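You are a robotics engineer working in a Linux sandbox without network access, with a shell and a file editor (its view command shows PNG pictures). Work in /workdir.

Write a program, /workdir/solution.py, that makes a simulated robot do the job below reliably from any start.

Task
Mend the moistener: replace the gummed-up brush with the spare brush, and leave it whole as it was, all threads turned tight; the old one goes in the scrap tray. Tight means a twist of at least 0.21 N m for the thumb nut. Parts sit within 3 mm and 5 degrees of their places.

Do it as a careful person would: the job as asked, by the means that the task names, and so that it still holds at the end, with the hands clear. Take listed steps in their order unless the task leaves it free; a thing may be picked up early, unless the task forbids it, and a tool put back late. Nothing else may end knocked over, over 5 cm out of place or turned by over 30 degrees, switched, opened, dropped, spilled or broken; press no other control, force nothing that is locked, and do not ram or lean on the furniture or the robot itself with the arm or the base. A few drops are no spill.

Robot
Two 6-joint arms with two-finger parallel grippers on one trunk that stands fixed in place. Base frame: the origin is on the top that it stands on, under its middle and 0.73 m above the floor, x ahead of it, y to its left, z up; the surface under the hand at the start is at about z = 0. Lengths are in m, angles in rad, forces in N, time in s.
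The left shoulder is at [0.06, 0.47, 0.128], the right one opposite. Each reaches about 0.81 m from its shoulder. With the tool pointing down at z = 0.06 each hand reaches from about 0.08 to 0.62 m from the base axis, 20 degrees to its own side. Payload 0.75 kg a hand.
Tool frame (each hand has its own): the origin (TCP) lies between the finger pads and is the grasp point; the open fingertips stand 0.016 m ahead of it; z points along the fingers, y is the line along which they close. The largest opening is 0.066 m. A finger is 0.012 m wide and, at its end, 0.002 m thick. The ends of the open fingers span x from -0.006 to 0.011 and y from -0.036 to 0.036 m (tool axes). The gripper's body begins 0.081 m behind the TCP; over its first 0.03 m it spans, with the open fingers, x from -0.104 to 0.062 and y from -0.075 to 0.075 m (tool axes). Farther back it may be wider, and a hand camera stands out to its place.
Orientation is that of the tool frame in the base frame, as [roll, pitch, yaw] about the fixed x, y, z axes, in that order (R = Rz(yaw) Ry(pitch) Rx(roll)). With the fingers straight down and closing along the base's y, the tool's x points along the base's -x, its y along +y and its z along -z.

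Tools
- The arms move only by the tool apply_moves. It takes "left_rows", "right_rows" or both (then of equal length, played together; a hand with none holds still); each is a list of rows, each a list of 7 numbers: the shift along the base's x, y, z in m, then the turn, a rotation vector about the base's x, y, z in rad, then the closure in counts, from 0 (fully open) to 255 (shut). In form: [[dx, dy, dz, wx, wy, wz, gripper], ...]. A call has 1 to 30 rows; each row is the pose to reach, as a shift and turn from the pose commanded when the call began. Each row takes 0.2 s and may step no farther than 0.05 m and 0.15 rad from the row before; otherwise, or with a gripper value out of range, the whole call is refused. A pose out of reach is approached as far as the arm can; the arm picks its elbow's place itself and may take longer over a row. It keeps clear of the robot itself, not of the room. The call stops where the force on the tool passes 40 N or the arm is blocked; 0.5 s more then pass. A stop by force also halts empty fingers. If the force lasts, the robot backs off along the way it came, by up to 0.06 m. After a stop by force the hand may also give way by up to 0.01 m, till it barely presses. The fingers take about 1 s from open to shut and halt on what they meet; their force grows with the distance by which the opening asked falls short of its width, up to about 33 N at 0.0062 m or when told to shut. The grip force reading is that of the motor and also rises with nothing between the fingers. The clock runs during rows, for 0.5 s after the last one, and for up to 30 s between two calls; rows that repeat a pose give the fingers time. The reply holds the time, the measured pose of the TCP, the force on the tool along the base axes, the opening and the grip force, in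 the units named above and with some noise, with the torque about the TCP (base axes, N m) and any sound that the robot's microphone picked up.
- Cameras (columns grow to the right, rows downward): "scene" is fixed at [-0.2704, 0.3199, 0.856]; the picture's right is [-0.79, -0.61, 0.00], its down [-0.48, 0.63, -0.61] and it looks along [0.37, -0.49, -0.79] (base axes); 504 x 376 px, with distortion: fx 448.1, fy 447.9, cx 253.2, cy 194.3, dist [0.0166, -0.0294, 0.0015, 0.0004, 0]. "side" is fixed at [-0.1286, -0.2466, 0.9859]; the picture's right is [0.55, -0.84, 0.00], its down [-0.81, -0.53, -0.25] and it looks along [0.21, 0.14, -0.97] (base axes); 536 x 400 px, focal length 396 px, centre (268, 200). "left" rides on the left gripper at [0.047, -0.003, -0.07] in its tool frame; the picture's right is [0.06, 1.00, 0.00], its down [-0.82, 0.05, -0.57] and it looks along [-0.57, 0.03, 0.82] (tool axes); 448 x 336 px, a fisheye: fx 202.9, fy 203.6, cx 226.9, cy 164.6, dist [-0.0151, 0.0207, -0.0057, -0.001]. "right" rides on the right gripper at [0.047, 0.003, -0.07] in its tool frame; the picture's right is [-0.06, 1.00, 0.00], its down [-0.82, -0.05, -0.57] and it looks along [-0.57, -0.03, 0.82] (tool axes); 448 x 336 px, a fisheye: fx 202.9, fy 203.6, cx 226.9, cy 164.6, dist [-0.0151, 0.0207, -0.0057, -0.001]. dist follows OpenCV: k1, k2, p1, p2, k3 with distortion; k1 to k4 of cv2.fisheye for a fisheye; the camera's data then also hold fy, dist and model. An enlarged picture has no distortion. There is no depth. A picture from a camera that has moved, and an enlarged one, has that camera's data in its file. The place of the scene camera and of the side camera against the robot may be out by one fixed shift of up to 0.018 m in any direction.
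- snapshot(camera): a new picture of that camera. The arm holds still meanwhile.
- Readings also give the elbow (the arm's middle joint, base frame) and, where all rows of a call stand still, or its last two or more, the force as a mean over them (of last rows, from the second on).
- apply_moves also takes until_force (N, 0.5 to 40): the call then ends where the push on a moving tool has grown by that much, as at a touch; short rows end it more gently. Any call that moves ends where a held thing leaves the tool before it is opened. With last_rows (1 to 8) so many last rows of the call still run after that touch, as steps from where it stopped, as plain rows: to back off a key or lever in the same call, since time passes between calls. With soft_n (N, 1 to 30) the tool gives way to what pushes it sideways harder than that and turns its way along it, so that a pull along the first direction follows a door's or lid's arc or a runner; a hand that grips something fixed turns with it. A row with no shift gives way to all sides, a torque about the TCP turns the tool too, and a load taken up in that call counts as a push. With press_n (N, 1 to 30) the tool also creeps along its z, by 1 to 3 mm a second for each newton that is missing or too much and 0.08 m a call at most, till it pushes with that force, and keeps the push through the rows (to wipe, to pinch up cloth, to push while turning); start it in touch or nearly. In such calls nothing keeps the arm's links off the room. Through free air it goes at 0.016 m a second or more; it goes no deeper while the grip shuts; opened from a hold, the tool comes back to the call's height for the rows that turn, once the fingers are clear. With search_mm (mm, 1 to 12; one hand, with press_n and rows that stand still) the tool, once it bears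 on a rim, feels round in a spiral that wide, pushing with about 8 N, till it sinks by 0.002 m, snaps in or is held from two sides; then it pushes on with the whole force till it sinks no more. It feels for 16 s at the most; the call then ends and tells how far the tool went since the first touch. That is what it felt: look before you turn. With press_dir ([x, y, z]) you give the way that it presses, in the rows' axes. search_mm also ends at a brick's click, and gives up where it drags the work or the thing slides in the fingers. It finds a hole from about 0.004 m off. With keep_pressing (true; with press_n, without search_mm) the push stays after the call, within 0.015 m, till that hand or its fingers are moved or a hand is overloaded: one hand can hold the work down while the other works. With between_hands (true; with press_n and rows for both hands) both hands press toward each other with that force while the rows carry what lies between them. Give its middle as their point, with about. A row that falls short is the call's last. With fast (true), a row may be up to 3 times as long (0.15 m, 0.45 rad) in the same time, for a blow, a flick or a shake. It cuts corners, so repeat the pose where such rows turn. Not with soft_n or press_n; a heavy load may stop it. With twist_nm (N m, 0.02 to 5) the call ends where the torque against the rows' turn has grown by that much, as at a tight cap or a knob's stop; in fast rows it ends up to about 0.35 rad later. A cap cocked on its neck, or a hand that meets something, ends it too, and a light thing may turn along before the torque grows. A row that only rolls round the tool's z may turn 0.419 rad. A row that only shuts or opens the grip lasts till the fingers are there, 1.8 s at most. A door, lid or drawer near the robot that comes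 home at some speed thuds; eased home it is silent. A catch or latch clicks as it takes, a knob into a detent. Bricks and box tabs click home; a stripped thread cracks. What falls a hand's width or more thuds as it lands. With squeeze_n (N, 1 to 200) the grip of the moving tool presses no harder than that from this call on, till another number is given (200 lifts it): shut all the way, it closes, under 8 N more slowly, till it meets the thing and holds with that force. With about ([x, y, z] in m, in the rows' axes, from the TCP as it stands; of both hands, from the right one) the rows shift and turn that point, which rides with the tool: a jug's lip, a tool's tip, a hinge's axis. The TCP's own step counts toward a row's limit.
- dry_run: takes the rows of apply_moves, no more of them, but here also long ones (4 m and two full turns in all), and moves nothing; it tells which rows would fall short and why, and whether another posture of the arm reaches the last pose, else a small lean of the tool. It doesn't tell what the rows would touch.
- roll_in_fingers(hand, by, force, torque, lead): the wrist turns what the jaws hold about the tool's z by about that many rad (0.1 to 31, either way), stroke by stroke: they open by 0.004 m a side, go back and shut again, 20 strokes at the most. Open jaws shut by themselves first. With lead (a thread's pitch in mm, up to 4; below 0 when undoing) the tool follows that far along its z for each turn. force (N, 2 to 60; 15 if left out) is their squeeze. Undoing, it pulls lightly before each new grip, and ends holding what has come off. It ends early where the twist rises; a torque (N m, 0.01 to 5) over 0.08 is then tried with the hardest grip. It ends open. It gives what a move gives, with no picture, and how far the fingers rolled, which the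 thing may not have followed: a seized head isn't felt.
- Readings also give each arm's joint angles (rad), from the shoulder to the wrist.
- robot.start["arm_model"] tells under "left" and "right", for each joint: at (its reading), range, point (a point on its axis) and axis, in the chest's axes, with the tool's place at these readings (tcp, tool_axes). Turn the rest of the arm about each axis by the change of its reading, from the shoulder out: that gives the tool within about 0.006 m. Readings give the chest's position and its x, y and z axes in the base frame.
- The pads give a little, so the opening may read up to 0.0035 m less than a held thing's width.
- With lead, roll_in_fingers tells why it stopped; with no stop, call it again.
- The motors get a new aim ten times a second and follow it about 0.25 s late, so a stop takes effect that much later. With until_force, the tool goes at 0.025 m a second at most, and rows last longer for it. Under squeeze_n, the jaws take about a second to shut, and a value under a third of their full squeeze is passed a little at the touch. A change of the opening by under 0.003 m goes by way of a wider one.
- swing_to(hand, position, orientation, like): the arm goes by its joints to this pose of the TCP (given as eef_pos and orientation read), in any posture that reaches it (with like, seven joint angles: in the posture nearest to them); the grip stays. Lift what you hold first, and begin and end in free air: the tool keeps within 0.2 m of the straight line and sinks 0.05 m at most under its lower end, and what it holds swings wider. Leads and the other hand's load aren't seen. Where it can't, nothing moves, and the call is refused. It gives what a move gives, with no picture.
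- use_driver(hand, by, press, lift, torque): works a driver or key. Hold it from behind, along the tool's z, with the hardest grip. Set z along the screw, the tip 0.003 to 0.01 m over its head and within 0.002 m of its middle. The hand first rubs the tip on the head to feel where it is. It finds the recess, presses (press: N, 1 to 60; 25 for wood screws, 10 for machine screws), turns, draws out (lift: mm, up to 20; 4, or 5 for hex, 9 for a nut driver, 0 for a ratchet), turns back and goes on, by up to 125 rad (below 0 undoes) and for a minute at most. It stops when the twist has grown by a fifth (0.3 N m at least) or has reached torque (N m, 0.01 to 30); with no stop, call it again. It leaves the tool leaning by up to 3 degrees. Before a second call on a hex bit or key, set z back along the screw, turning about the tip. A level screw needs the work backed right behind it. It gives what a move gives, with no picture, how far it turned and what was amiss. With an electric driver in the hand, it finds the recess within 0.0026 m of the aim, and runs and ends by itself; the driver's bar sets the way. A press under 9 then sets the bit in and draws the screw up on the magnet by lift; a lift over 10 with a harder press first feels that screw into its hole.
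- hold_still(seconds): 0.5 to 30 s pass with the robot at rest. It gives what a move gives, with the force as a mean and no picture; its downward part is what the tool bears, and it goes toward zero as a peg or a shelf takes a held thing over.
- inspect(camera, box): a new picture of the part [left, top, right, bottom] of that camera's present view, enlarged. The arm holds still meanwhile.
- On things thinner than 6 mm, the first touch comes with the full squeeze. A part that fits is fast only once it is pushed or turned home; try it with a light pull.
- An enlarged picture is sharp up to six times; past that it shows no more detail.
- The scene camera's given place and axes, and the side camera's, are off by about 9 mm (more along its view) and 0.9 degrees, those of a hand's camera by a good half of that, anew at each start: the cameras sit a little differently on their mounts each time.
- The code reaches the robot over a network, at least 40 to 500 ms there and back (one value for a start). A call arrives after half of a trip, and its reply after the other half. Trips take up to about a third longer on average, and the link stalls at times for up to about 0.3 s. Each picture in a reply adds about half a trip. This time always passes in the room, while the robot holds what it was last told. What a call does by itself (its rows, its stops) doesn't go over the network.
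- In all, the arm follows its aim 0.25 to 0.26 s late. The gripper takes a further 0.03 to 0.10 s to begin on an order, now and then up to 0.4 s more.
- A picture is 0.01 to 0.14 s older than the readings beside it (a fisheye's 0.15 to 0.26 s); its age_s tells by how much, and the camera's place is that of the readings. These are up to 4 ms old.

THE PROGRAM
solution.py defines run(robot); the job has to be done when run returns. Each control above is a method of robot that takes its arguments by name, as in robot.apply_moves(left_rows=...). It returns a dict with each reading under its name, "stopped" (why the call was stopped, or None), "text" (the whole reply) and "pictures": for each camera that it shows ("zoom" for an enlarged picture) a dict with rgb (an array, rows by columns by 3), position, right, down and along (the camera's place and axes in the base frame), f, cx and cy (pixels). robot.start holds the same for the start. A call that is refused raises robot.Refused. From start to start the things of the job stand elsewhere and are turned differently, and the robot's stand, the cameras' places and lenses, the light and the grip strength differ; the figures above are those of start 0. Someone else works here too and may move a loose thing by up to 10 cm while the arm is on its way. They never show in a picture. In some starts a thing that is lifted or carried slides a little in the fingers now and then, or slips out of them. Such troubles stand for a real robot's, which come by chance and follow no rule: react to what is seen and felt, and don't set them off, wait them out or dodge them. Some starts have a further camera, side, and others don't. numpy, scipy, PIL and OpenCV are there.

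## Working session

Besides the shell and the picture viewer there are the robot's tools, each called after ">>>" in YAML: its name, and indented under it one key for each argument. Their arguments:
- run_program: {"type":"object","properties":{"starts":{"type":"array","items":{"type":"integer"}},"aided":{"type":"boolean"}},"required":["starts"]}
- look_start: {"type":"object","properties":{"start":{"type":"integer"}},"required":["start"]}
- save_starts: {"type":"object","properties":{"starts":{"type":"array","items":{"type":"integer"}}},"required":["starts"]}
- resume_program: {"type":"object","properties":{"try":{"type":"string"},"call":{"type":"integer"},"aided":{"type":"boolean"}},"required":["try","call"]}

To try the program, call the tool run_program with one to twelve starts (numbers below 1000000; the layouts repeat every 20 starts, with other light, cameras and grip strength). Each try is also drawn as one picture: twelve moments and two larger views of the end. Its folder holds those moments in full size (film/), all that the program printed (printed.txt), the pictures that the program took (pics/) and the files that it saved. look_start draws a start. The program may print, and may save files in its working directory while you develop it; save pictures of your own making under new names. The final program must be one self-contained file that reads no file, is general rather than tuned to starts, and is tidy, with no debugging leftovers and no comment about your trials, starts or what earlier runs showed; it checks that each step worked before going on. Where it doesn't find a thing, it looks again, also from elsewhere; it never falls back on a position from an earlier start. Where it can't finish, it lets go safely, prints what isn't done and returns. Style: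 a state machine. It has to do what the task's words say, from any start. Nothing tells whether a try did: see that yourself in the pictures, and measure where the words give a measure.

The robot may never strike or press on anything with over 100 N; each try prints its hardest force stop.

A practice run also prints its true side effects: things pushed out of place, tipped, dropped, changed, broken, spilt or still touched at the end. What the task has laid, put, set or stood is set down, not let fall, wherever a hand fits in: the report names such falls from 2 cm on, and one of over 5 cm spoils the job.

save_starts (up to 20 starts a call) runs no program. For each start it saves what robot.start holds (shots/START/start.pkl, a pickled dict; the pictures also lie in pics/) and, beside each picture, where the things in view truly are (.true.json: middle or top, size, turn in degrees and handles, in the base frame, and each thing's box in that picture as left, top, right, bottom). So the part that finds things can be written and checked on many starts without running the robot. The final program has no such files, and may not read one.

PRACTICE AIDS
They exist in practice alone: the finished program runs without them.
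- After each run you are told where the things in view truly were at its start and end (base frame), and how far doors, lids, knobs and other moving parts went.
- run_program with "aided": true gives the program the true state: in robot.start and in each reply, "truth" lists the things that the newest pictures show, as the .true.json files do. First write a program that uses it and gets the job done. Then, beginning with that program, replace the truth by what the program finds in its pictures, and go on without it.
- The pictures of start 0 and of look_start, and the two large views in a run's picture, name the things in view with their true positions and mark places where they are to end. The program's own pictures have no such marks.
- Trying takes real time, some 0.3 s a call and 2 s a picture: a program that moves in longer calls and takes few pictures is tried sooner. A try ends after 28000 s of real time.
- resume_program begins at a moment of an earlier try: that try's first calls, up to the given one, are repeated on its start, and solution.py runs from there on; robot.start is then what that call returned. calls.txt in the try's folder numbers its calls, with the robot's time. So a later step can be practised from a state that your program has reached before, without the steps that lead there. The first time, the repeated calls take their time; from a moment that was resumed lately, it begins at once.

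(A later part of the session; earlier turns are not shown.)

```bash
cd /workdir && cat mk.sh && wc -l src/*.py && cat src/geom.py src/vision.py
```

```text
#!/bin/bash
cd /workdir; cat src/geom.py src/vision.py src/fit.py src/models.py src/find.py src/world.py src/arm.py src/job.py src/devlog.py "$@" > solution.py; python3 -m py_compile solution.py; python3 -m pyflakes solution.py 2>/dev/null; date
   208 src/arm.py
    82 src/devlog.py
     3 src/drops1.py
   115 src/find.py
   276 src/fit.py
   113 src/geom.py
    28 src/inject.py
   616 src/job.py
   375 src/job_draft.py
    77 src/models.py
    78 src/vision.py
   219 src/world.py
  2190 total
from collections import Counter, namedtuple
from itertools import product

import cv2
import numpy as np
from scipy import ndimage
from scipy.spatial.transform import Rotation

# ---------------------------------------------------------------- geometry

def rot(vector):
    return cv2.Rodrigues(np.asarray(vector, float))[0]


def rotvec(matrix):
    return Rotation.from_matrix(matrix[:3, :3]).as_rotvec()


def frame(position=(0, 0, 0), rotation=None):
    T = np.eye(4)
    T[:3, 3] = position
    if rotation is not None:
        T[:3, :3] = rotation
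    return T


def inv(T):
    return frame(-T[:3, :3].T @ T[:3, 3], T[:3, :3].T)


def apply(T, points):
    return np.asarray(points, float) @ T[:3, :3].T + T[:3, 3]


def apply_all(poses, points):
    """The points at each of many poses, shaped (points, poses, 3)."""
    return np.einsum('kij,nj->nki', poses[:, :3, :3], points) + poses[:, :3, 3]


def unit(v):
    v = np.asarray(v, float)
    return v / np.maximum(np.linalg.norm(v, axis=-1, keepdims=True), 1e-12)


def yawed(angle):
    return rot([0, 0, angle])


def pointing_down(yaw):
    """Tool axes with the fingers down and the hand camera looking toward the heading yaw."""
    return yawed(yaw) @ np.diag([-1.0, 1.0, -1.0])


def difference(A, B):
    """Shift and turn, in the common axes, that lead from pose B to pose A."""
    return np.r_[A[:3, 3] - B[:3, 3], rotvec(A[:3, :3] @ B[:3, :3].T)]


def moved(T, step):
    return frame(T[:3, 3] + step[:3], rot(step[3:]) @ T[:3, :3])


def raised(pose, height):
    return frame([0, 0, height]) @ pose


def backed(hand, distance):
    return hand @ frame([0, 0, -distance])


def tilt(pose):
    return np.arccos(np.clip(pose[2, 2], -1, 1))


def heading_of(pose):
    return np.arctan2(pose[1, 0], pose[0, 0])


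class Chain:
    """Kinematics of one arm, from the robot's own description."""
    JOINTS = [0, 1, 3, 4, 5, 6]

    def __init__(self, model, chest):
        pick = lambda key: np.array(model[key], float)[self.JOINTS]
        self.at, self.range = pick('at'), pick('range')
        self.points = apply(chest, pick('point'))
        self.axes = unit(pick('axis') @ chest[:3, :3].T)
        axes = Rotation.from_matrix(np.array(model['tool_axes']).T).as_matrix()
        self.home = chest @ frame(model['tcp'], axes)

    def forward(self, q, jacobian=False):
        T, lines = np.eye(4), []
        for point, axis, angle in zip(self.points, self.axes, q - self.at):
            lines.append((apply(T, point), T[:3, :3] @ axis))
            R = rot(axis * angle)
            T = T @ frame(point - R @ point, R)
        T = T @ self.home
        if not jacobian:
            return T
        return T, np.array([np.r_[np.cross(a, T[:3, 3] - p), a] for p, a in lines]).T

    def inverse(self, T, q):
        """Joint angles near q for the pose T, and whether they reach it."""
        q = np.array(q, float)
        for _ in range(60):
            now, J = self.forward(q, True)
            error = difference(T, now)
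            if np.abs(error).max() < 1e-6:
                return q, True
            step = J.T @ np.linalg.solve(J @ J.T + 1e-6 * np.eye(6), error)
            step *= min(1.0, 0.3 / max(np.abs(step).max(), 1e-9))
            q = np.clip(q + step, self.range[:, 0], self.range[:, 1])
        return q, False

# ---------------------------------------------------------------- cameras

TO_TINT = np.array([[1 / 3, 1.0, -0.5], [1 / 3, 0.0, 1.0], [1 / 3, -1.0, -0.5]])    # log RGB to brightness, warmth, greenness


class View:
    """One picture with its lens. pose is the camera's place in the base frame, as reported unless it is known better;
    an enlarged picture takes the bench's colour from the whole picture."""

    def __init__(self, picture, pose=None, whole=None):
        self.rgb = np.asarray(picture['rgb'])
        self.height, self.width = self.rgb.shape[:2]
        axes = np.array([picture['right'], picture['down'], picture['along']], float).T
        self.pose = frame(picture['position'], Rotation.from_matrix(axes).as_matrix()) if pose is None else pose
        self.focal = np.array([picture['f'], picture.get('fy', picture['f'])], float)
        self.centre = np.array([picture['cx'], picture['cy']], float)
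        self.fisheye = picture.get('model') == 'fisheye'
        self.dist = np.array(picture.get('dist', [0.0] * 5), float)
        self.log = np.log(self.rgb.astype(np.float32) + 16.0)
        self.bench = self.bench_colour() if whole is None else whole.bench

    def grid(self, step):
        return np.stack(np.meshgrid(np.arange(0, self.width, step), np.arange(0, self.height, step)), -1).astype(float)

    def bench_colour(self):
        pixels = self.grid(6)
        slope = self.rays(pixels) @ self.pose[2, :3]
        colours = self.log[::6, ::6][self.shows(pixels) & (slope < np.median(slope))]
        light = colours.mean(1)
        return np.median(colours[light >= np.percentile(light, 45)], 0)

    def blurred(self, sigma):
        return cv2.GaussianBlur(self.log, (0, 0), sigma)

    def tints(self):
        return (self.blurred(0.7) - self.bench) @ TO_TINT

    def project(self, points):
        """Pixels of points given in the camera's axes."""
        x, y, z = np.moveaxis(np.asarray(points, float), -1, 0)
        k = self.dist
        if self.fisheye:
            radius = np.maximum(np.hypot(x, y), 1e-12)
            a = np.arctan2(radius, z)
            scale = a * (1 + k[0] * a ** 2 + k[1] * a ** 4 + k[2] * a ** 6 + k[3] * a ** 8) / radius
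            u, v = x * scale, y * scale
        else:
            z = np.maximum(z, 1e-4)
            x, y = x / z, y / z
            r2 = np.minimum(x * x + y * y, 1.5)
            scale = 1 + k[0] * r2 + k[1] * r2 ** 2 + k[4] * r2 ** 3
            u = x * scale + 2 * k[2] * x * y + k[3] * (r2 + 2 * x * x)
            v = y * scale + k[2] * (r2 + 2 * y * y) + 2 * k[3] * x * y
        return np.stack([u, v], -1) * self.focal + self.centre

    def rays(self, pixels):
        """Unit rays, in the camera's axes, through pixels."""
        pixels = np.asarray(pixels, float)
        plain = (pixels - self.centre) / self.focal
        for _ in range(6):
            angle = np.maximum(np.linalg.norm(plain, axis=-1, keepdims=True), 1e-9)
            if self.fisheye:
                rays = np.concatenate([plain / angle * np.sin(angle), np.cos(angle)], -1)
            else:
                rays = unit(np.concatenate([plain, np.ones_like(angle)], -1))
            plain = plain + (pixels - self.project(rays)) / self.focal
        return rays

    def shows(self, pixels, margin=2.0):
        inside = (pixels > margin).all(-1) & (pixels < np.array([self.width, self.height]) - 1 - margin).all(-1)
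        if self.fisheye:
            inside &= np.linalg.norm((pixels - self.centre) / self.focal, axis=-1) < 1.08
        return inside

    def sample(self, image, pixels):
        pixels = np.asarray(pixels, np.float32)
        return cv2.remap(image, pixels[..., 0], pixels[..., 1], cv2.INTER_LINEAR, borderMode=cv2.BORDER_REPLICATE)
```

```bash
cd /workdir && cat src/fit.py src/models.py
```

```text
# ---------------------------------------------------------------- fitting solid models to edges

# Each material against the bench, in log units: brightness, warmth, greenness, and how far the brightness strays.
MATERIALS = {
    'bench': (0.0, 0.0, 0.0, 0.25), 'blue': (-1.05, -0.7, -0.13, 0.35), 'steel': (0.05, -0.02, 0.0, 1.0),
    'ferrule': (-0.4, 0.0, 0.0, 0.6), 'yellow': (-0.35, 1.35, 0.46, 0.4), 'red': (-0.68, 1.15, -0.43, 0.3),
    'brass': (-0.9, 1.0, 0.33, 0.4), 'cream': (-0.2, 0.28, 0.065, 0.5), 'gum': (-1.1, 0.56, -0.025, 0.4),
    'black': (-1.2, -0.07, -0.02, 0.3), 'white': (0.08, 0.0, 0.0, 0.5), 'bore': (-1.4, 1.0, -0.4, 0.4),
    'tuft': (0.1, 0.28, 0.065, 0.1), 'sheen': (-0.62, -0.06, -0.02, 0.4), 'hidden': (-2.0, 0.0, 0.0, 0.1)}
MATERIAL = {name: index for index, name in enumerate(MATERIALS)}
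TINTS, STRAY = np.array(list(MATERIALS.values()))[:, :3], np.array(list(MATERIALS.values()))[:, 3]
TONES = TINTS @ np.linalg.inv(TO_TINT)
MODEL_ERROR = 0.00015
GOOD_FIT = 0.45                                              # the least share of an outline that a picture must bear out


class Solid:
    """A convex solid between two outlines with equally many corners; trust weighs its edges."""

    def __init__(self, lower, upper, material, trust=1.0):
        count = len(lower)
        self.corners = np.vstack([lower, upper])
        self.material, self.trust = MATERIAL[material], trust
        ring, after = np.arange(count), (np.arange(count) + 1) % count
        self.edges = np.vstack([np.c_[ring, after], np.c_[ring, after] + count, np.c_[ring, ring + count]])
        faces = [ring, ring + count] + [[a, b, b + count, a + count] for a, b in zip(ring, after)]
        planes = []
        for face in faces:
            points = self.corners[face]
            middle = points.mean(0)
            normal = unit(np.cross(points - middle, np.roll(points, -1, 0) - middle).sum(0))
            normal *= np.sign(normal @ (middle - self.corners.mean(0)))
            planes.append(np.r_[normal, (self.corners @ normal).max()])
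        self.planes = np.array(planes)
        self.middle = self.corners.mean(0)
        self.radius = np.linalg.norm(self.corners - self.middle, axis=1).max()

    def depth(self, origin, rays):
        """Distance along each ray to the solid (inf where it misses), and how squarely the ray meets it."""
        result, square = np.full(len(rays), np.inf), np.ones(len(rays))
        offset = self.middle - origin
        near = np.flatnonzero(offset @ offset - (rays @ offset) ** 2 < self.radius ** 2)
        if len(near):
            rate = rays[near] @ self.planes[:, :3].T
            rate[np.abs(rate) < 1e-12] = 1e-12
            reach = (self.planes[:, 3] - self.planes[:, :3] @ origin) / rate
            face = np.arange(len(near)), np.where(rate < 0, reach, -np.inf).argmax(1)
            leave = np.where(rate > 0, reach, np.inf).min(1)
            result[near] = np.where((reach[face] < leave) & (reach[face] > 0), reach[face], np.inf)
            square[near] = -rate[face]
        return result, square


def prism(outline, bottom, top, material, trust=1.0, at=(0, 0)):
    outline = np.asarray(outline, float) + at
    level = np.ones((len(outline), 1))
    return Solid(np.hstack([outline, level * bottom]), np.hstack([outline, level * top]), material, trust)


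def oblong(half_x, half_y, radius=0.0):
    if not radius:
        return np.array([[half_x, half_y], [-half_x, half_y], [-half_x, -half_y], [half_x, -half_y]])
    arcs = []
    for quarter, centre in enumerate(oblong(half_x - radius, half_y - radius)):
        angles = (quarter + np.linspace(0, 1, 4)) * np.pi / 2
        arcs.append(centre + radius * np.c_[np.cos(angles), np.sin(angles)])
    return np.vstack(arcs)


def disc(radius, corners=16):
    angles = np.arange(corners) * 2 * np.pi / corners
    return radius * np.c_[np.cos(angles), np.sin(angles)]


def corners(solids):
    return np.vstack([solid.corners for solid in solids])


def cast(scene, rays):
    """Depth and material of what each ray meets first; scene lists (solids, pose in the camera)."""
    depth, material, square = np.full(len(rays), np.inf), np.zeros(len(rays), int), np.ones(len(rays))
    for solids, pose in scene:
        origin, local = inv(pose)[:3, 3], rays @ pose[:3, :3]
        for solid in solids:
            reach, angle = solid.depth(origin, local)
            nearer = reach < depth
            depth[nearer], material[nearer], square[nearer] = reach[nearer], solid.material, angle[nearer]
    material[(material == MATERIAL['black']) & (square < 0.2)] = MATERIAL['sheen']
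    return depth, material


class Outline:
    """The points of a body's edges that a view should show, with the colour step expected at each."""

    def __init__(self, view, solids, pose, others=(), spacing=5.0):
        self.view = view
        first = np.vstack([s.corners[s.edges[:, 0]] for s in solids])
        second = np.vstack([s.corners[s.edges[:, 1]] for s in solids])
        trust = np.concatenate([np.full(len(s.edges), s.trust) for s in solids])
        ends = [np.clip(view.project(apply(pose, p)), -300, 800) for p in (first, second)]
        length = np.linalg.norm(ends[0] - ends[1], axis=1)
        counts = np.where((trust > 0) & (length > 1.5), np.clip(length / spacing, 1, 80), 0).astype(int)
        edge = np.repeat(np.arange(len(counts)), counts)
        share = (np.arange(len(edge)) - np.repeat(np.cumsum(counts) - counts, counts) + 0.5) / counts[edge]
        self.edge, self.weight = edge, trust[edge]
        self.along = unit(second - first)[edge]
        self.points = first[edge] + (second - first)[edge] * share[:, None]
        self.step = np.zeros((len(edge), 3))
        self.stray = np.zeros(len(edge))
        seen = apply(pose, self.points)
        self.flaw = MODEL_ERROR / self.weight * view.focal[0] / np.linalg.norm(seen, axis=1)
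        self.keep(view.shows(view.project(seen), 3) & (seen[:, 2] > 0.01))
        if not len(self.points):
            return
        self.grain = max(1.0, np.median(self.flaw))
        pixels, normals = self.place(pose)
        scene = [(solids, pose)] + list(others)
        seen = apply(pose, self.points)
        distance = np.linalg.norm(seen, axis=1)
        rays = np.vstack([unit(seen), view.rays(pixels + 0.7 * normals), view.rays(pixels - 0.7 * normals)])
        depth, material = (a.reshape(3, -1) for a in cast(scene, rays))
        self.step = TONES[material[1]] - TONES[material[2]]
        self.stray = np.hypot(STRAY[material[1]], STRAY[material[2]])
        self.keep((depth[0] > distance - 0.0006) & (material[1] != material[2])
                  & (material[1:] != MATERIAL['hidden']).all(0))

    def keep(self, which):
        for name in ('edge', 'weight', 'flaw', 'along', 'points', 'step', 'stray'):
            setattr(self, name, getattr(self, name)[which])

    def thinned(self):
        self.keep(np.arange(len(self.points)) % (1 + len(self.points) // 250) == 0)
        return self

    def place(self, pose):
        pixels = self.view.project(apply(pose, self.points))
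        tangent = unit(self.view.project(apply(pose, self.points + 1e-4 * self.along)) - pixels)
        return pixels, np.c_[-tangent[:, 1], tangent[:, 0]]

    def likeness(self, steps):
        """How well colour steps, shaped (points, places, 3), match the expected ones: 0 to 1."""
        light, want_light = steps.mean(-1), self.step.mean(-1)[:, None]
        want_hue = self.step - want_light
        hue_size = np.linalg.norm(want_hue, axis=1)[:, None]
        hue = np.einsum('npc,nc->np', steps, unit(want_hue))
        sure = np.clip(np.abs(want_light) / (1.3 * self.stray[:, None] + 1e-6), 0, 1)
        light = sure * light * np.sign(want_light) + (1 - sure) * np.abs(light)
        hue_share = np.clip(hue_size / 0.7, 0, 1)
        strength = np.maximum((1 - 0.6 * hue_share) * light + 1.3 * hue_share * hue, 0)
        return strength / (strength + 0.25)

    def match(self, pose, reach):
        """Best edge within reach, in grains, of each point: its pixel, the normal there and its strength."""
        pixels, normals = self.place(pose)
        offsets = np.arange(-int(2 * reach) - 4, int(2 * reach) + 5) * 0.5 * self.grain
        spots = pixels[:, None] + offsets[None, :, None] * normals[:, None]
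        sideways = np.c_[normals[:, 1], -normals[:, 0]][:, None]
        colours = sum(self.view.sample(self.view.log, spots + k * sideways) for k in (-1.2, 0, 1.2)) / 3
        likeness = self.likeness((colours[:, 4:-2] + colours[:, 5:-1] + colours[:, 6:]
                                  - colours[:, 2:-4] - colours[:, 1:-5] - colours[:, :-6]) / 3)
        before, here, after, offsets = likeness[:, :-2], likeness[:, 1:-1], likeness[:, 2:], offsets[4:-4]
        merit = np.where((here >= before) & (here > after), here, 0) * np.exp(-0.5 * (offsets / (reach * self.grain)) ** 2)
        best = np.arange(len(merit)), merit.argmax(1)
        a, b, c = before[best], here[best], after[best]
        shift = offsets[best[1]] + 0.5 * self.grain * np.clip(0.5 * (a - c) / np.minimum(a - 2 * b + c, -1e-9), -0.5, 0.5)
        return pixels + shift[:, None] * normals, normals, np.where(merit[best] > 0, b, 0)

    def fitness(self, poses, gap):
        """A rough score for each of many nearby poses, from colour steps taken gap pixels to each side."""
        soft = self.view.blurred(gap / 2.5)
        normals = self.place(poses[len(poses) // 2])[1][:, None]
        pixels = self.view.project(apply_all(poses, self.points))
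        steps = self.view.sample(soft, pixels + gap * normals) - self.view.sample(soft, pixels - gap * normals)
        return self.weight @ (self.likeness(steps) * self.view.shows(pixels)) / self.weight.sum()

    def information(self, strength):
        """Weight of each matched point; those of one edge share the model's flaw there."""
        clear = np.clip(strength / 0.5, 0, 1) ** 2
        return clear / (1 / self.weight + np.bincount(self.edge, clear)[self.edge] * self.flaw ** 2)

    def agreement(self, pose):
        """For each point, how surely a fitting edge lies right on it: 0 to 1."""
        found, normals, strength = self.match(pose, 2.5)
        miss = ((found - self.place(pose)[0]) * normals).sum(1) / np.hypot(1.0, np.minimum(self.flaw, 1.5 * self.grain))
        return np.clip(strength / 0.35, 0, 1) * np.exp(-0.5 * miss ** 2)

    def backlit(self, pose):
        """Share of a dark body's outline that has the light bench right outside it."""
        if len(self.points) < 8:
            return 0.0
        pixels, normals = self.place(pose)
        outside = pixels + 2.5 * np.sign(self.step.mean(1))[:, None] * normals
        return np.mean(self.view.sample(self.view.log, outside[:, None]).mean(-1) > self.view.bench.mean() - 0.6)


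def nudged(pose, step, pivot):
    """The pose after a shift and a turn about pivot, all given in the body's own axes."""
    turn = rot(step[3:])
    return pose @ frame(step[:3] + pivot - turn @ pivot, turn)


def refine(views, solids, start, scene, doubt, reaches=(6, 4, 2.5, 2), prior=None, pivot=(0, 0, 0)):
    """Pose of a body, in a camera that took all the views, that lays its outline on the pictures' edges.

    scene lists what else is in sight; doubt is the spread of the prior along the body's axes.
    Returns the pose and the share of the outline that agrees with the pictures, in which telling edges count more."""
    pivot, doubt = np.asarray(pivot, float), np.asarray(doubt, float)
    prior = start if prior is None else prior
    offset = inv(prior) @ start
    step = np.r_[apply(offset, pivot) - pivot, rotvec(offset)]
    pose = start
    for reach in reaches:
        outlines = [Outline(view, solids, pose, scene) for view in views]
        outlines = [outline for outline in outlines if len(outline.points) >= 8]
        if not outlines:
            return pose, 0.0
        for _ in range(2):
            matches = [outline.match(pose, reach) for outline in outlines]
            base = np.concatenate([o.information(m[2]) for o, m in zip(outlines, matches)])
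            grain = np.concatenate([np.full(len(o.points), o.grain) for o in outlines])

            def misses(trial):
                place = nudged(prior, trial, pivot)
                return np.concatenate([((o.view.project(apply(place, o.points)) - m[0]) * m[1]).sum(1)
                                       for o, m in zip(outlines, matches)])
            now = misses(step)
            J = np.array([(misses(step + 1e-5 * e) - now) / 1e-5 for e in np.eye(6)]).T
            change = np.zeros(6)
            for scale in (0.6, 0.4, 0.3, 0.25):
                weight = base / (1 + ((now + J @ change) / (scale * reach * grain)) ** 2) ** 2
                change = -np.linalg.solve((J.T * weight) @ J + np.diag(doubt ** -2),
                                          (J.T * weight) @ now + step / doubt ** 2)
            step = step + change
            pose = nudged(prior, step, pivot)
    weight = np.concatenate([outline.weight for outline in outlines])
    leverage = weight * ((J @ np.linalg.inv((J.T * weight) @ J + np.diag(100 * doubt ** -2))) * J).sum(1)
    agreement = np.concatenate([outline.agreement(pose) for outline in outlines])
    return pose, (np.average(agreement, weights=weight) + np.average(agreement, weights=leverage)) / 2


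def seek(view, solids, start, span, turns, count=3, pivot=(0, 0, 0)):
    """The likeliest poses of a body that may be shifted by span across the view and turned about its z."""
    pivot = np.asarray(pivot, float)
    centre = apply(start, pivot)
    distance = np.linalg.norm(centre)
    across = unit(np.cross(centre, [0.0, 1.0, 0.0]))
    upward = unit(np.cross(centre, across))
    scale = np.linalg.norm(view.project(centre + 1e-3 * across) - view.project(centre)) / 1e-3
    pitch = max(2.5 / scale, span / 16)
    gap = 0.8 * pitch * scale
    line = np.arange(-span, span + pitch / 2, pitch)
    swings = np.array([frame(rotation=rot((a * across + b * upward) / distance)) for a in line for b in line])
    found = []
    for turn in turns:
        pose = nudged(start, np.array([0, 0, 0, 0, 0, turn]), pivot)
        outline = Outline(view, solids, pose, [], spacing=max(4.0, 2 * gap))
        if len(outline.points) >= 8:
            grid = outline.thinned().fitness(swings @ pose, gap).reshape(len(line), len(line))
            found += [(grid.flat[k], swings[k] @ pose) for k in np.flatnonzero(grid == ndimage.maximum_filter(grid, 5))]
    return [pose for _, pose in sorted(found, key=lambda item: -item[0])[:count]]


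def scatter(view, solids, start, scene, stray, count=6, samples=4001):
    """The likeliest poses of a body that may have strayed so far along and about each of its axes."""
    outline, found = Outline(view, solids, start, scene), []
    if len(outline.points) >= 8:
        steps = np.random.default_rng(0).uniform(-1, 1, (samples, 6)) * stray
        steps[samples // 2] = 0.0
        poses = start @ np.array([frame(step[:3], rot(step[3:])) for step in steps])
        score, ends = outline.thinned().fitness(poses, 3.0), apply_all(poses, corners(solids[:3]))
        for _ in range(count):
            best = score.argmax()
            found.append(poses[best])
            score[np.linalg.norm(ends - ends[:, [best]], axis=-1).max(0) < 0.003] = -1.0
    return found

# ---------------------------------------------------------------- the parts (m); y runs from the nut to the tab

STUD_Y, PIN_Y, TAB_Y, PITCH_X = -0.076, 0.080, 0.053, 0.032
PLATE_Z, NUT_Z, POCKET_Z, STAND_Z, FLOOR_Z = 0.038, 0.042, 0.008, 0.006, 0.004
THREAD, LEAD = 0.008, 0.00125                                # the nut's travel on its stud, in all and for each turn
TIP, OPENING = 0.016, 0.066                                  # the fingertips ahead of the TCP; their widest opening
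PAD = np.array([0.003, 0.0, TIP])                            # the middle between the fingertips, in the tool's axes


def basin(half_x, half_y, height, wall, material):
    solids = [prism(oblong(half_x, half_y), 0.0, FLOOR_Z, material)]
    for side in (1, -1):
        solids += [prism(oblong(wall / 2, half_y), 0.0, height, material, at=(side * (half_x - wall / 2), 0)),
                   prism(oblong(half_x, wall / 2), 0.0, height, material, at=(0, side * (half_y - wall / 2)))]
    return solids


def tub():
    solids = basin(0.056, 0.092, 0.033, 0.0037, 'blue') + [prism(oblong(0.0523, 0.046), FLOOR_Z, 0.03, 'white')]
    solids += [prism(oblong(0.01, 0.038), 0.029, 0.0301, 'ferrule', 0.5, (k * PITCH_X, 0)) for k in (-1, 0, 1)]
    for y, post, top in ((STUD_Y, 0.0106, 0.0592), (PIN_Y, 0.0075, 0.0485)):
        solids += [prism(disc(post), FLOOR_Z, PLATE_Z, 'steel', 0.3, (0, y)), prism(disc(0.004), PLATE_Z, top, 'ferrule', 0.7, (0, y))]
    return solids


def plate():
    slot_x, slot_y = 0.0078, 0.0322
    end = np.vstack([oblong(0.05, 0.092, 0.0075)[:8], [[-0.05, slot_y], [0.05, slot_y]]])
    borders = [-0.05] + [k * PITCH_X + side * slot_x for k in (-1, 0, 1) for side in (-1, 1)] + [0.05]
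    solids = [prism(side * end, 0.0, 0.004, 'steel') for side in (1, -1)]
    solids += [prism(oblong((b - a) / 2, slot_y), 0.0, 0.004, 'steel', at=((a + b) / 2, 0)) for a, b in zip(borders[::2], borders[1::2])]
    solids += [prism(disc(0.0052), 0.003, 0.0041, 'ferrule', 0.5, (0, y)) for y in (STUD_Y, PIN_Y)]
    return solids + [prism(oblong(0.0233, 0.0058), 0.004, 0.0345, 'yellow', at=(0, TAB_Y))]


def nut():
    return [prism(disc(0.0082), 0.0, 0.0127, 'brass', 0.5), prism(disc(0.01385, 20), 0.0127, 0.0247, 'red', 0.7),
            prism(disc(0.0043, 12), 0.024, 0.0248, 'bore', 0.5)]


def brush(bristles):
    return [prism(oblong(0.008, 0.036), 0.0, 0.0297, 'black'),
            prism(oblong(0.0064, 0.0307), 0.0297, 0.05, 'ferrule'),
            prism(oblong(0.0047, 0.0295), 0.05, 0.0708, bristles, 0.4)]


TUB, PLATE, NUT = tub(), plate(), nut()
CLEAN_BRUSH, GUMMED_BRUSH = brush('cream'), brush('gum')
TUFTS = [prism(disc(0.0016, 8), 0.0717, 0.072, 'tuft', 0.3, (x, 0.00395 * k)) for x in (-0.0026, 0.0026) for k in range(-7, 8)]
STAND = [prism(oblong(0.026, 0.05, 0.0037), 0.0, 0.02, 'black')]
TRAY = basin(0.06, 0.075, 0.04, 0.003, 'red')


def placed(solids, pose):
    """Copies of solids, moved to a pose."""
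    copies = []
    for solid in solids:
        lower, upper = np.split(apply(pose, solid.corners), 2)
        copies.append(Solid(lower, upper, list(MATERIALS)[solid.material], solid.trust))
    return copies


def finger_pair(width, sections, material):
    """Both fingers, lofted through sections of (z, least x, most x, inner y, outer y)."""
    solids = []
    for side in (1, -1):
        rings = [np.array([[x, side * (width / 2 + y), z] for x, y in ((x0, y0), (x1, y0), (x1, y1), (x0, y1))])
                 for z, x0, x1, y0, y1 in sections]
        solids += [Solid(a, b, material) for a, b in zip(rings, rings[1:])]
    return solids


FINGER_SHAPE = [(TIP, -0.0015, 0.0087, -0.0003, 0.0006), (-0.025, -0.0163, 0.0175, 0.0039, 0.0175), (-0.081, -0.042, 0.0247, 0.006, 0.042)]
FINGER_MASK = [(TIP + 0.001, -0.0023, 0.0097, -0.001, 0.0015), (-0.025, -0.0173, 0.0187, 0.003, 0.02),     # a little too large
               (-0.03, -0.0193, 0.0217, 0.003, 0.05), (-0.081, -0.0423, 0.0247, 0.006, 0.075)]
FINGERTIPS = finger_pair(OPENING, FINGER_SHAPE[:2], 'black') + finger_pair(OPENING, FINGER_MASK[1:], 'hidden')
```

```bash
cd /workdir && cat src/find.py src/world.py
```

```text
# ---------------------------------------------------------------- finding a body anywhere and in any pose

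class Evidence:
    """For each pixel of a view, how much better each material explains it than the things known to be in sight."""

    def __init__(self, view, scene):
        self.view = view
        spread = np.c_[STRAY + 0.15, 0.06 + 0.24 * np.abs(TINTS[:, 1]), 0.03 + 0.22 * np.abs(TINTS[:, 2])]
        misfit = (((view.tints()[:, :, None] - TINTS) / spread).astype(np.float32) ** 2).sum(-1)
        self.fits = np.exp(-0.125 * misfit ** 2 / (1 + 0.1 * misfit))
        pixels, size = view.grid(3), (view.width, view.height)
        depth, material = (a.reshape(pixels.shape[:2]) for a in cast(scene, view.rays(pixels.reshape(-1, 2))))
        enlarged = lambda image: cv2.resize(image.astype(np.float32), size, interpolation=cv2.INTER_NEAREST)
        self.depth = enlarged(np.minimum(ndimage.maximum_filter(depth, 3), 9.0))
        self.open = (enlarged(material != MATERIAL['hidden']) > 0) & view.shows(view.grid(1), 0)
        self.known = enlarged(ndimage.maximum_filter(material > 0, 5)) > 0
        blur = 3 + 2 * int(view.focal[0] / 200)
        explained = np.max([enlarged(ndimage.maximum_filter(material == k, blur)) * self.fits[..., k] for k in np.unique(material)], 0)
        self.gain = (self.fits - np.maximum(explained, 0.3)[..., None]) * self.open[..., None]

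    def patches(self, material):
        """Middle and area, in pixels, of each unexplained patch of a material."""
        mask = (self.gain[..., MATERIAL[material]] > 0.2).astype(np.uint8)
        _, _, stats, middles = cv2.connectedComponentsWithStats(cv2.morphologyEx(mask, cv2.MORPH_CLOSE, np.ones((3, 3), np.uint8)))
        return [(middle, area) for middle, area in zip(middles[1:], stats[1:, cv2.CC_STAT_AREA]) if area >= 6]

    def read(self, table, skin, poses):
        """A table's value under each point of a skin at each pose, and the pixels that the point covers (0 if unseen)."""
        points, materials, patch = skin
        seen = apply_all(poses, points)
        distance, pixels = np.linalg.norm(seen, axis=-1), self.view.project(seen)
        u, v = np.moveaxis(np.clip(pixels.round(), 0, [self.view.width - 1, self.view.height - 1]).astype(int), -1, 0)
        visible = self.view.shows(pixels, 0) & self.open[v, u] & (distance < self.depth[v, u] + 0.012)
        return table[v, u, materials[:, None]], visible * patch * (self.view.focal[0] / distance) ** 2

    def score(self, skin, poses):
        gain, cover = self.read(self.gain, skin, poses)
        return (gain * cover).sum(0)

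    def colouring(self, skin, pose):
        """How well the worst of a body's main materials shows where it should: 0 to 1."""
        fits, cover = (a[:, 0] for a in self.read(self.fits, skin, pose[None]))
        parts = [skin[1] == k for k in np.unique(skin[1]) if cover[skin[1] == k].sum() > 0.04 * cover.sum()]
        return min((np.average(fits[part], weights=cover[part]) for part in parts), default=0.0)


def skin_of(solids, pose, count=32):
    """Evenly spread points of a body's side that faces the camera, their materials, and the area that each stands for."""
    seen = apply(pose, corners(solids))
    along = unit(seen.mean(0))
    across = unit(np.cross(along, [0.0, 1.0, 0.0]))
    axes = np.array([across, np.cross(along, across)])
    flat = seen @ axes.T / (seen @ along)[:, None]
    low, size = flat.min(0), np.ptp(flat, axis=0)
    share = (np.stack(np.meshgrid(np.arange(count), np.arange(count)), -1).reshape(-1, 2) + 0.5) / count
    rays = unit(along + (low + share * size) @ axes)
    depth, material = cast([(solids, pose)], rays)
    hit = np.isfinite(depth)
    return apply(inv(pose), rays[hit] * depth[hit, None]), material[hit], size.prod() * (seen.mean(0) @ along / count) ** 2


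def anneal(evidence, solids, pose, pivot, scene, looseness):
    """Shake a rough pose, ever more gently, toward the one that suits the colours and edges best."""
    random = np.random.default_rng(0)
    for scale in (1.0, 0.7, 0.5, 0.35, 0.25):
        centre = apply(pose, pivot)
        distance, skin = np.linalg.norm(centre), skin_of(solids, pose, 24)
        shifts = scale * (0.003 * random.normal(size=(161, 3)) + 0.04 * random.normal(size=(161, 1)) * centre)
        turns = scale * looseness * random.normal(size=(161, 3))
        shifts[80] = turns[80] = 0.0
        poses = np.array([frame(shift) @ nudged(pose, np.r_[0, 0, 0, turn], pivot) for shift, turn in zip(shifts, turns)])
        score = evidence.score(skin, poses)
        score /= max(score.max(), 0.1 * len(skin[0]) * skin[2] * (evidence.view.focal[0] / distance) ** 2, 1.0)
        gap = max(1.5, scale * 0.005 * evidence.view.focal[0] / distance)
        outline = Outline(evidence.view, solids, pose, scene, spacing=max(5.0, 2 * gap))
        if len(outline.points) >= 8:
            score += 2 * outline.fitness(poses, gap)
        pose = poses[score.argmax()]
    return pose


def hunt(view, solids, mark, turns, levels, looseness, scene, allowed):
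    """Poses in the base frame, each with its merit and the best first, at which a view seems to show a body.

    The body has a patch of the material mark, about one of the turns, and its lowest point near one of the levels."""
    evidence, origin, to_camera = Evidence(view, scene), view.pose[:3, 3], inv(view.pose)
    marked = corners([solid for solid in solids if solid.material == MATERIAL[mark]])
    pivot, sides, looseness = marked.mean(0), np.sort(np.ptp(marked, axis=0)), np.array([looseness, looseness, 0.12])
    found = []
    for middle, area in sorted(evidence.patches(mark), key=lambda patch: -patch[1]):
        ray = view.pose[:3, :3] @ view.rays(middle)
        reach = lambda height: origin + ray * (height - origin[2]) / min(ray[2], -0.05)
        place = reach(np.median(levels) + pivot[2])
        share = area * (np.linalg.norm(place - origin) / view.focal[0]) ** 2 / (sides[1] * sides[2])
        if not allowed(place) or not 0.08 < share < 4.0 or len(found) >= 12:
            continue
        rough = []
        for turn in turns:
            skin = skin_of(solids, to_camera @ frame(place - turn @ pivot, turn))
            shown = skin[0][skin[1] == MATERIAL[mark]]
            if len(shown) >= 3:
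                spot, low = turn @ shown.mean(0), (corners(solids) @ turn[2]).min()
                poses = np.array([to_camera @ frame(reach(level - low + spot[2]) - spot, turn) for level in levels])
                score = evidence.score(skin, poses)
                rough.append((score.max(), poses[score.argmax()]))
        starts = []
        for _, pose in sorted(rough, key=lambda item: -item[0]):
            if len(starts) < 2 + len(levels) and all(np.linalg.norm(difference(pose, other)[3:]) > 0.4 for other in starts):
                starts.append(pose)
        for pose in starts:
            pose = anneal(evidence, solids, pose, pivot, scene, looseness)
            pose, agreement = refine([view], solids, pose, scene, [0.01] * 3 + list(looseness), (5, 4, 3, 2), pivot=pivot)
            found.append((view.pose @ pose, agreement * min(1.0, evidence.colouring(skin_of(solids, pose), pose) / 0.55)))
    return sorted(found, key=lambda item: -item[1])

# ---------------------------------------------------------------- the things and the bench

def cloud(solids, spacing=0.008):
    """Points along the edges of solids."""
    lines = [np.linspace(a, b, 2 + int(np.linalg.norm(b - a) / spacing)) for solid in solids for a, b in solid.corners[solid.edges]]
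    return np.unique(np.vstack(lines).round(5), axis=0)


FINGERS = np.vstack([cloud(finger_pair(0.001, FINGER_SHAPE, 'black'), 0.005) * [share, 1, 1] for share in (1.0, 0.6, 0.2)])
PALM = cloud([prism(oblong(0.083, 0.075), -0.111, -0.081, 'black', at=(-0.021, 0)),
              prism(oblong(0.014, 0.02), -0.1, -0.064, 'black', at=(0.048, 0))], 0.02)
ON_FACE, ON_EDGE = rot([0, np.pi / 2, 0]), rot([np.pi / 2, 0, 0])
ASKEW = [rot(angle * np.array(axis)) for angle in (0.45, -0.45, 1.15, -1.15) for axis in ((1, 0, 0), (0, 1, 0))]
POLE_RADIUS = 0.045

Hold = namedtuple('Hold', 'pose width cost')                 # the hand's pose in the thing's axes


def hand_cloud(width):
    return np.vstack([FINGERS + np.sign(FINGERS) * [0, (width - 0.001) / 2, 0], PALM])


def hand_pose(point, heading, lean=0.0):
    """The hand with its fingertips at a point, facing heading and leaning so that the tips lead."""
    return frame(point, pointing_down(heading) @ rot([0, -lean, 0])) @ frame(-PAD)


def pinches(point, heading, leans, depth, width, cost=0.0):
    """Holds across a width, with the fingertips depth beyond a point."""
    return [Hold(backed(hand_pose(point, heading, lean), -depth), width, cost) for lean in np.radians(leans)]


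def circle(count, whole=2 * np.pi):
    return [yawed(whole * k / count) for k in range(count)]


NUT_HOLDS = (pinches((0, 0, 0.0187), 0, (0, 20, -20, -35, -45), 0.004, 0.0272)
             + pinches((0, 0, 0.0187), 0, (-130, -135, -180), 0.0, 0.0272))
PLATE_HOLDS = [hold for heading in (0, np.pi) for hold in pinches((0, TAB_Y, 0.02), heading, (0, 17, -17, 30), 0.005, 0.0116)]
BRUSH_HOLDS = (pinches((0, 0, 0.045), np.pi / 2, (0, 7, 14, 21, -14, -45, 45, 90, -90), 0.006, 0.0122)
               + pinches((0, 0, 0.044), 0, (0, -45, -50), 0.002, 0.061, 0.6) + pinches((0, 0, 0.044), 0, (90, -90), 0.004, 0.061, 0.3))


class Thing:
    """A rigid thing. place is its pose in the axes of its host (an arm or another thing), or in the base frame if it
    has no host; it is None while the thing is lost. twins are the turns that leave it looking the same, rests the ways
    it can lie, levels the heights over its seat at which a hand that brings it looks again, and trim is finer detail
    that helps when it is looked at by itself."""

    def __init__(self, name, solids, mark=None, holds=(), twins=1, rests=(), seat=None, levels=(), trim=()):
        self.name, self.solids, self.trim, self.mark = name, solids, list(trim), mark
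        self.holds, self.seat, self.levels = holds, seat, levels
        self.twins = [frame(rotation=turn) for turn in circle(twins)]
        self.rests = [np.eye(3), *rests]
        self.cloud = cloud(solids)
        self.middle = (self.cloud.min(0) + self.cloud.max(0)) / 2
        self.host = self.place = self.last_seen = None

    @property
    def pose(self):
        if self.host is None:
            return self.place
        return None if self.host.pose is None else self.host.pose @ self.place

    def put(self, pose, host=None):
        self.host, self.place = host, pose if host is None else inv(host.pose) @ pose

    @property
    def root(self):
        """The thing that this one sits in, or else itself."""
        return self.host if isinstance(self.host, Thing) else self

    def lose(self):
        self.last_seen = apply(self.pose, self.middle)
        self.put(None)

    def lowest(self, pose):
        return apply(pose, self.cloud)[:, 2].min()

    def turns(self, tips):
        """All headings after each of some tips, less those that look alike."""
        twins, turns = np.array(self.twins)[:, :3, :3], np.zeros((0, 3, 3))
        for turn in (yaw @ tip for tip in tips for yaw in circle(24)):
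            if not (np.abs(turns[:, None] - turn @ twins).max((2, 3)) < 0.01).any():
                turns = np.concatenate([turns, [turn]])
        return turns

    def resting(self, turn, point):
        """The pose with a turn that has the thing's middle over a point and its lowest part at that point's height."""
        middle = turn @ self.middle
        return frame(np.asarray(point) - [middle[0], middle[1], self.lowest(frame(rotation=turn))], turn)


class Bench:
    """All that is known of the bench: the things of the job, where it is bare, and how high other things may stand."""
    ORIGIN, CELL, SHAPE, TALLEST = np.array([-0.15, -0.75]), 0.01, (90, 150), 0.27

    def __init__(self):
        brush_kind = dict(holds=BRUSH_HOLDS, twins=2, rests=[ON_FACE, ON_EDGE], levels=(0.08, 0.034))
        self.tub = Thing('moistener', TUB, 'yellow')
        self.plate = Thing('keeper plate', PLATE, 'yellow', PLATE_HOLDS, seat=frame([0, 0, PLATE_Z]), levels=(0.056, 0.028))
        self.nut = Thing('thumb nut', NUT, 'red', NUT_HOLDS, 24, [ON_FACE.T, ON_FACE @ ON_FACE],
                         frame([0, STUD_Y, NUT_Z + THREAD]), (0.06, 0.038))
        self.old = Thing('gummed-up brush', GUMMED_BRUSH, 'gum', **brush_kind)
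        self.spare = Thing('spare brush', CLEAN_BRUSH, 'cream', trim=TUFTS, **brush_kind)
        self.brushes = [Thing('brush', CLEAN_BRUSH) for _ in range(3)]
        self.stand, self.tray = Thing('brush stand', STAND, 'cream', twins=2), Thing('scrap tray', TRAY, 'red', twins=2)
        self.parts = [self.nut, self.spare, self.old, self.plate]
        self.things = [self.tub, self.tray, self.stand] + self.parts + self.brushes
        places = [self.plate.seat, frame([0, STUD_Y, NUT_Z])] + [frame([k * PITCH_X, 0, POCKET_Z]) for k in (-1, 0, 1)]
        for thing, place in zip([self.plate, self.nut] + self.brushes, places):
            thing.host, thing.place = self.tub, place
        self.spare.host, self.spare.place = self.stand, frame([0, 0, STAND_Z])
        self.cells = np.moveaxis(np.indices(self.SHAPE), 0, -1) * self.CELL + self.ORIGIN
        self.bare, self.height, self.nearness = np.zeros(self.SHAPE, bool), np.zeros(self.SHAPE), np.zeros(self.SHAPE)

    def known(self, but=()):
        return [thing for thing in self.things if thing.pose is not None and thing not in but]

    def group(self, thing):
        """A thing and all that sits in it."""
        return [thing] + [other for other in self.things if other.host is thing]

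    def scene(self, camera, but=()):
        return [(thing.solids, inv(camera) @ thing.pose) for thing in self.known(but)]

    def at(self, table, points):
        index = np.clip(((points[..., :2] - self.ORIGIN) / self.CELL).round().astype(int), 0, np.array(self.SHAPE) - 1)
        return table[index[..., 0], index[..., 1]]

    def chart(self, sights):
        """Map the bench from views, each listed with the fingers that it shows; unknown things are taken to be steep."""
        bare, covered = np.zeros(self.SHAPE, bool), np.zeros(self.SHAPE, bool)
        for view, fingers in sights:
            evidence, tints = Evidence(view, fingers + self.scene(view.pose)), view.tints()
            slope = np.hypot(*np.gradient(cv2.GaussianBlur(tints[..., 0], (0, 0), 1.0)))
            plain = (np.abs(tints - [-0.12, -0.01, 0.0]) < [0.45, 0.07, 0.04]).all(-1) & (slope < 0.03)
            seen = apply(inv(view.pose), np.dstack([self.cells, np.zeros(self.SHAPE)]))
            pixels = view.project(seen)
            under = lambda mask: view.sample(ndimage.minimum_filter(mask, 3).astype(np.float32), pixels) > 0.5
            valid = (view.shows(pixels) & (seen[..., 2] > 0.01) & under(evidence.open & ~evidence.known)
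                     & (view.pose[2, 3] > 0.55 * np.linalg.norm(seen, axis=-1)))
            bare |= ndimage.binary_opening(valid & under(plain), np.ones((3, 3)))
            covered |= valid & ~under(plain)
        labels = ndimage.label(bare)[0]
        bare &= np.bincount(labels.ravel())[labels] > 150
        depth = lambda mask: self.CELL * ndimage.distance_transform_edt(mask)
        covered = ndimage.binary_closing(covered) & ~bare
        bulky = depth(depth(~ndimage.binary_opening(covered, np.ones((4, 4)))) < 0.07) > 0.07      # with its gaps filled
        self.bare = bare & ~bulky
        self.height = np.minimum(2 * depth(covered | bulky), self.TALLEST)
        self.nearness = depth(depth(~bulky) < 0.04)

    def intrusion(self, hands, points):
        """How far some points of a hand, at the worst of its poses, reach into the margin round bulky unknown things."""
        points = apply_all(np.array(hands), points)
        return (self.at(self.nearness, points) * (points[..., 2] < self.TALLEST + 0.02)).max()

    def relief(self, but=()):
        """The height of whatever stands on each cell of the bench."""
        relief = self.height.copy()
        for thing in self.known(but):
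            for solid in thing.solids:
                points, mask = apply(thing.pose, solid.corners), np.zeros(self.SHAPE, np.uint8)
                outline = ((points[:, :2] - self.ORIGIN) / self.CELL)[:, ::-1].round().astype(np.int32)
                relief = np.maximum(relief, cv2.fillConvexPoly(mask, cv2.convexHull(outline), 1) * points[:, 2].max())
        return relief

    def gap(self, points, things):
        """About the least distance from some points to some things."""
        least = 0.05
        for thing in things:
            local = apply(inv(thing.pose), points)
            local = local[((local > thing.cloud.min(0) - least) & (local < thing.cloud.max(0) + least)).all(1)]
            for solid in thing.solids if len(local) else ():
                least = min(least, (local @ solid.planes[:, :3].T - solid.planes[:, 3]).max(1).min())
        return least

    def clearance(self, points, but, floor=0.0):
        """About the least distance from some points to the bench, the pole and all but one of the things."""
        unknown = np.maximum(self.at(self.height, points) - 0.03, 0.0)
        return min((points[:, 2] - floor - unknown).min(), np.linalg.norm(points[:, :2], axis=1).min() - POLE_RADIUS,
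                   self.gap(points, self.known([but])))

    def spots(self, thing, turn, count=5):
        """Poses with a turn at which a thing could lie on the bare bench nearby, each with its cost."""
        room = self.CELL * ndimage.distance_transform_edt(self.bare & (self.relief([thing]) == 0))
        centres = self.cells[(self.cells[..., 0] > 0.1) & (np.linalg.norm(self.cells, axis=-1) > 0.17) & (room > 0.03)]
        outline = apply(thing.resting(turn, (0, 0, 0)), thing.cloud)[::5, :2]
        least = self.at(room, centres[:, None] + outline).min(1, initial=1.0)
        distance = np.linalg.norm(centres - apply(thing.pose, thing.middle)[:2], axis=1)
        costs = 2 * np.abs(distance - 0.06) + 8 * np.maximum(0.04 - least, 0)
        costs[least < 0.015] = np.inf
        found = []
        while len(found) < count and np.isfinite(costs).any():
            best = costs.argmin()
            found.append((thing.resting(turn, (*centres[best], 0)), costs[best]))
            costs[np.linalg.norm(centres - centres[best], axis=1) < 0.06] = np.inf
        return found

    def in_the_way(self, thing):
        """Whether a loose part is not upright, or lies on or against the moistener or the tray."""
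        return thing.host is None and (tilt(thing.pose) > 0.2 or self.gap(apply(thing.pose, thing.cloud), [self.tub, self.tray]) < 0.005
                                       or thing.lowest(thing.pose) > 0.025)

    def sort_in(self, thing):
        """Note where a part that was seen by itself belongs: in the tray, on its seat, or nowhere."""
        if thing is self.old and self.tray.pose is not None:
            inside = apply(inv(self.tray.pose) @ thing.pose, thing.middle)
            if (np.abs(inside) < corners(TRAY).max(0) + [0, 0, 0.012]).all():
                return thing.put(thing.pose, self.tray)
        for twin in thing.twins if thing.seat is not None else ():
            miss = difference(thing.pose @ twin, self.tub.pose @ thing.seat)
            shift = miss[:3] + np.cross(miss[3:], thing.middle)
            play = (THREAD, 0.25) if thing is self.nut else (0.0, 0.08)
            if np.linalg.norm(shift[:2]) < 0.0045 and -0.006 - play[0] < shift[2] < 0.006 and np.linalg.norm(miss[3:]) < play[1]:
                thing.host, thing.place = self.tub, raised(thing.seat, np.clip(shift[2], -play[0], 0.0))
                return
```

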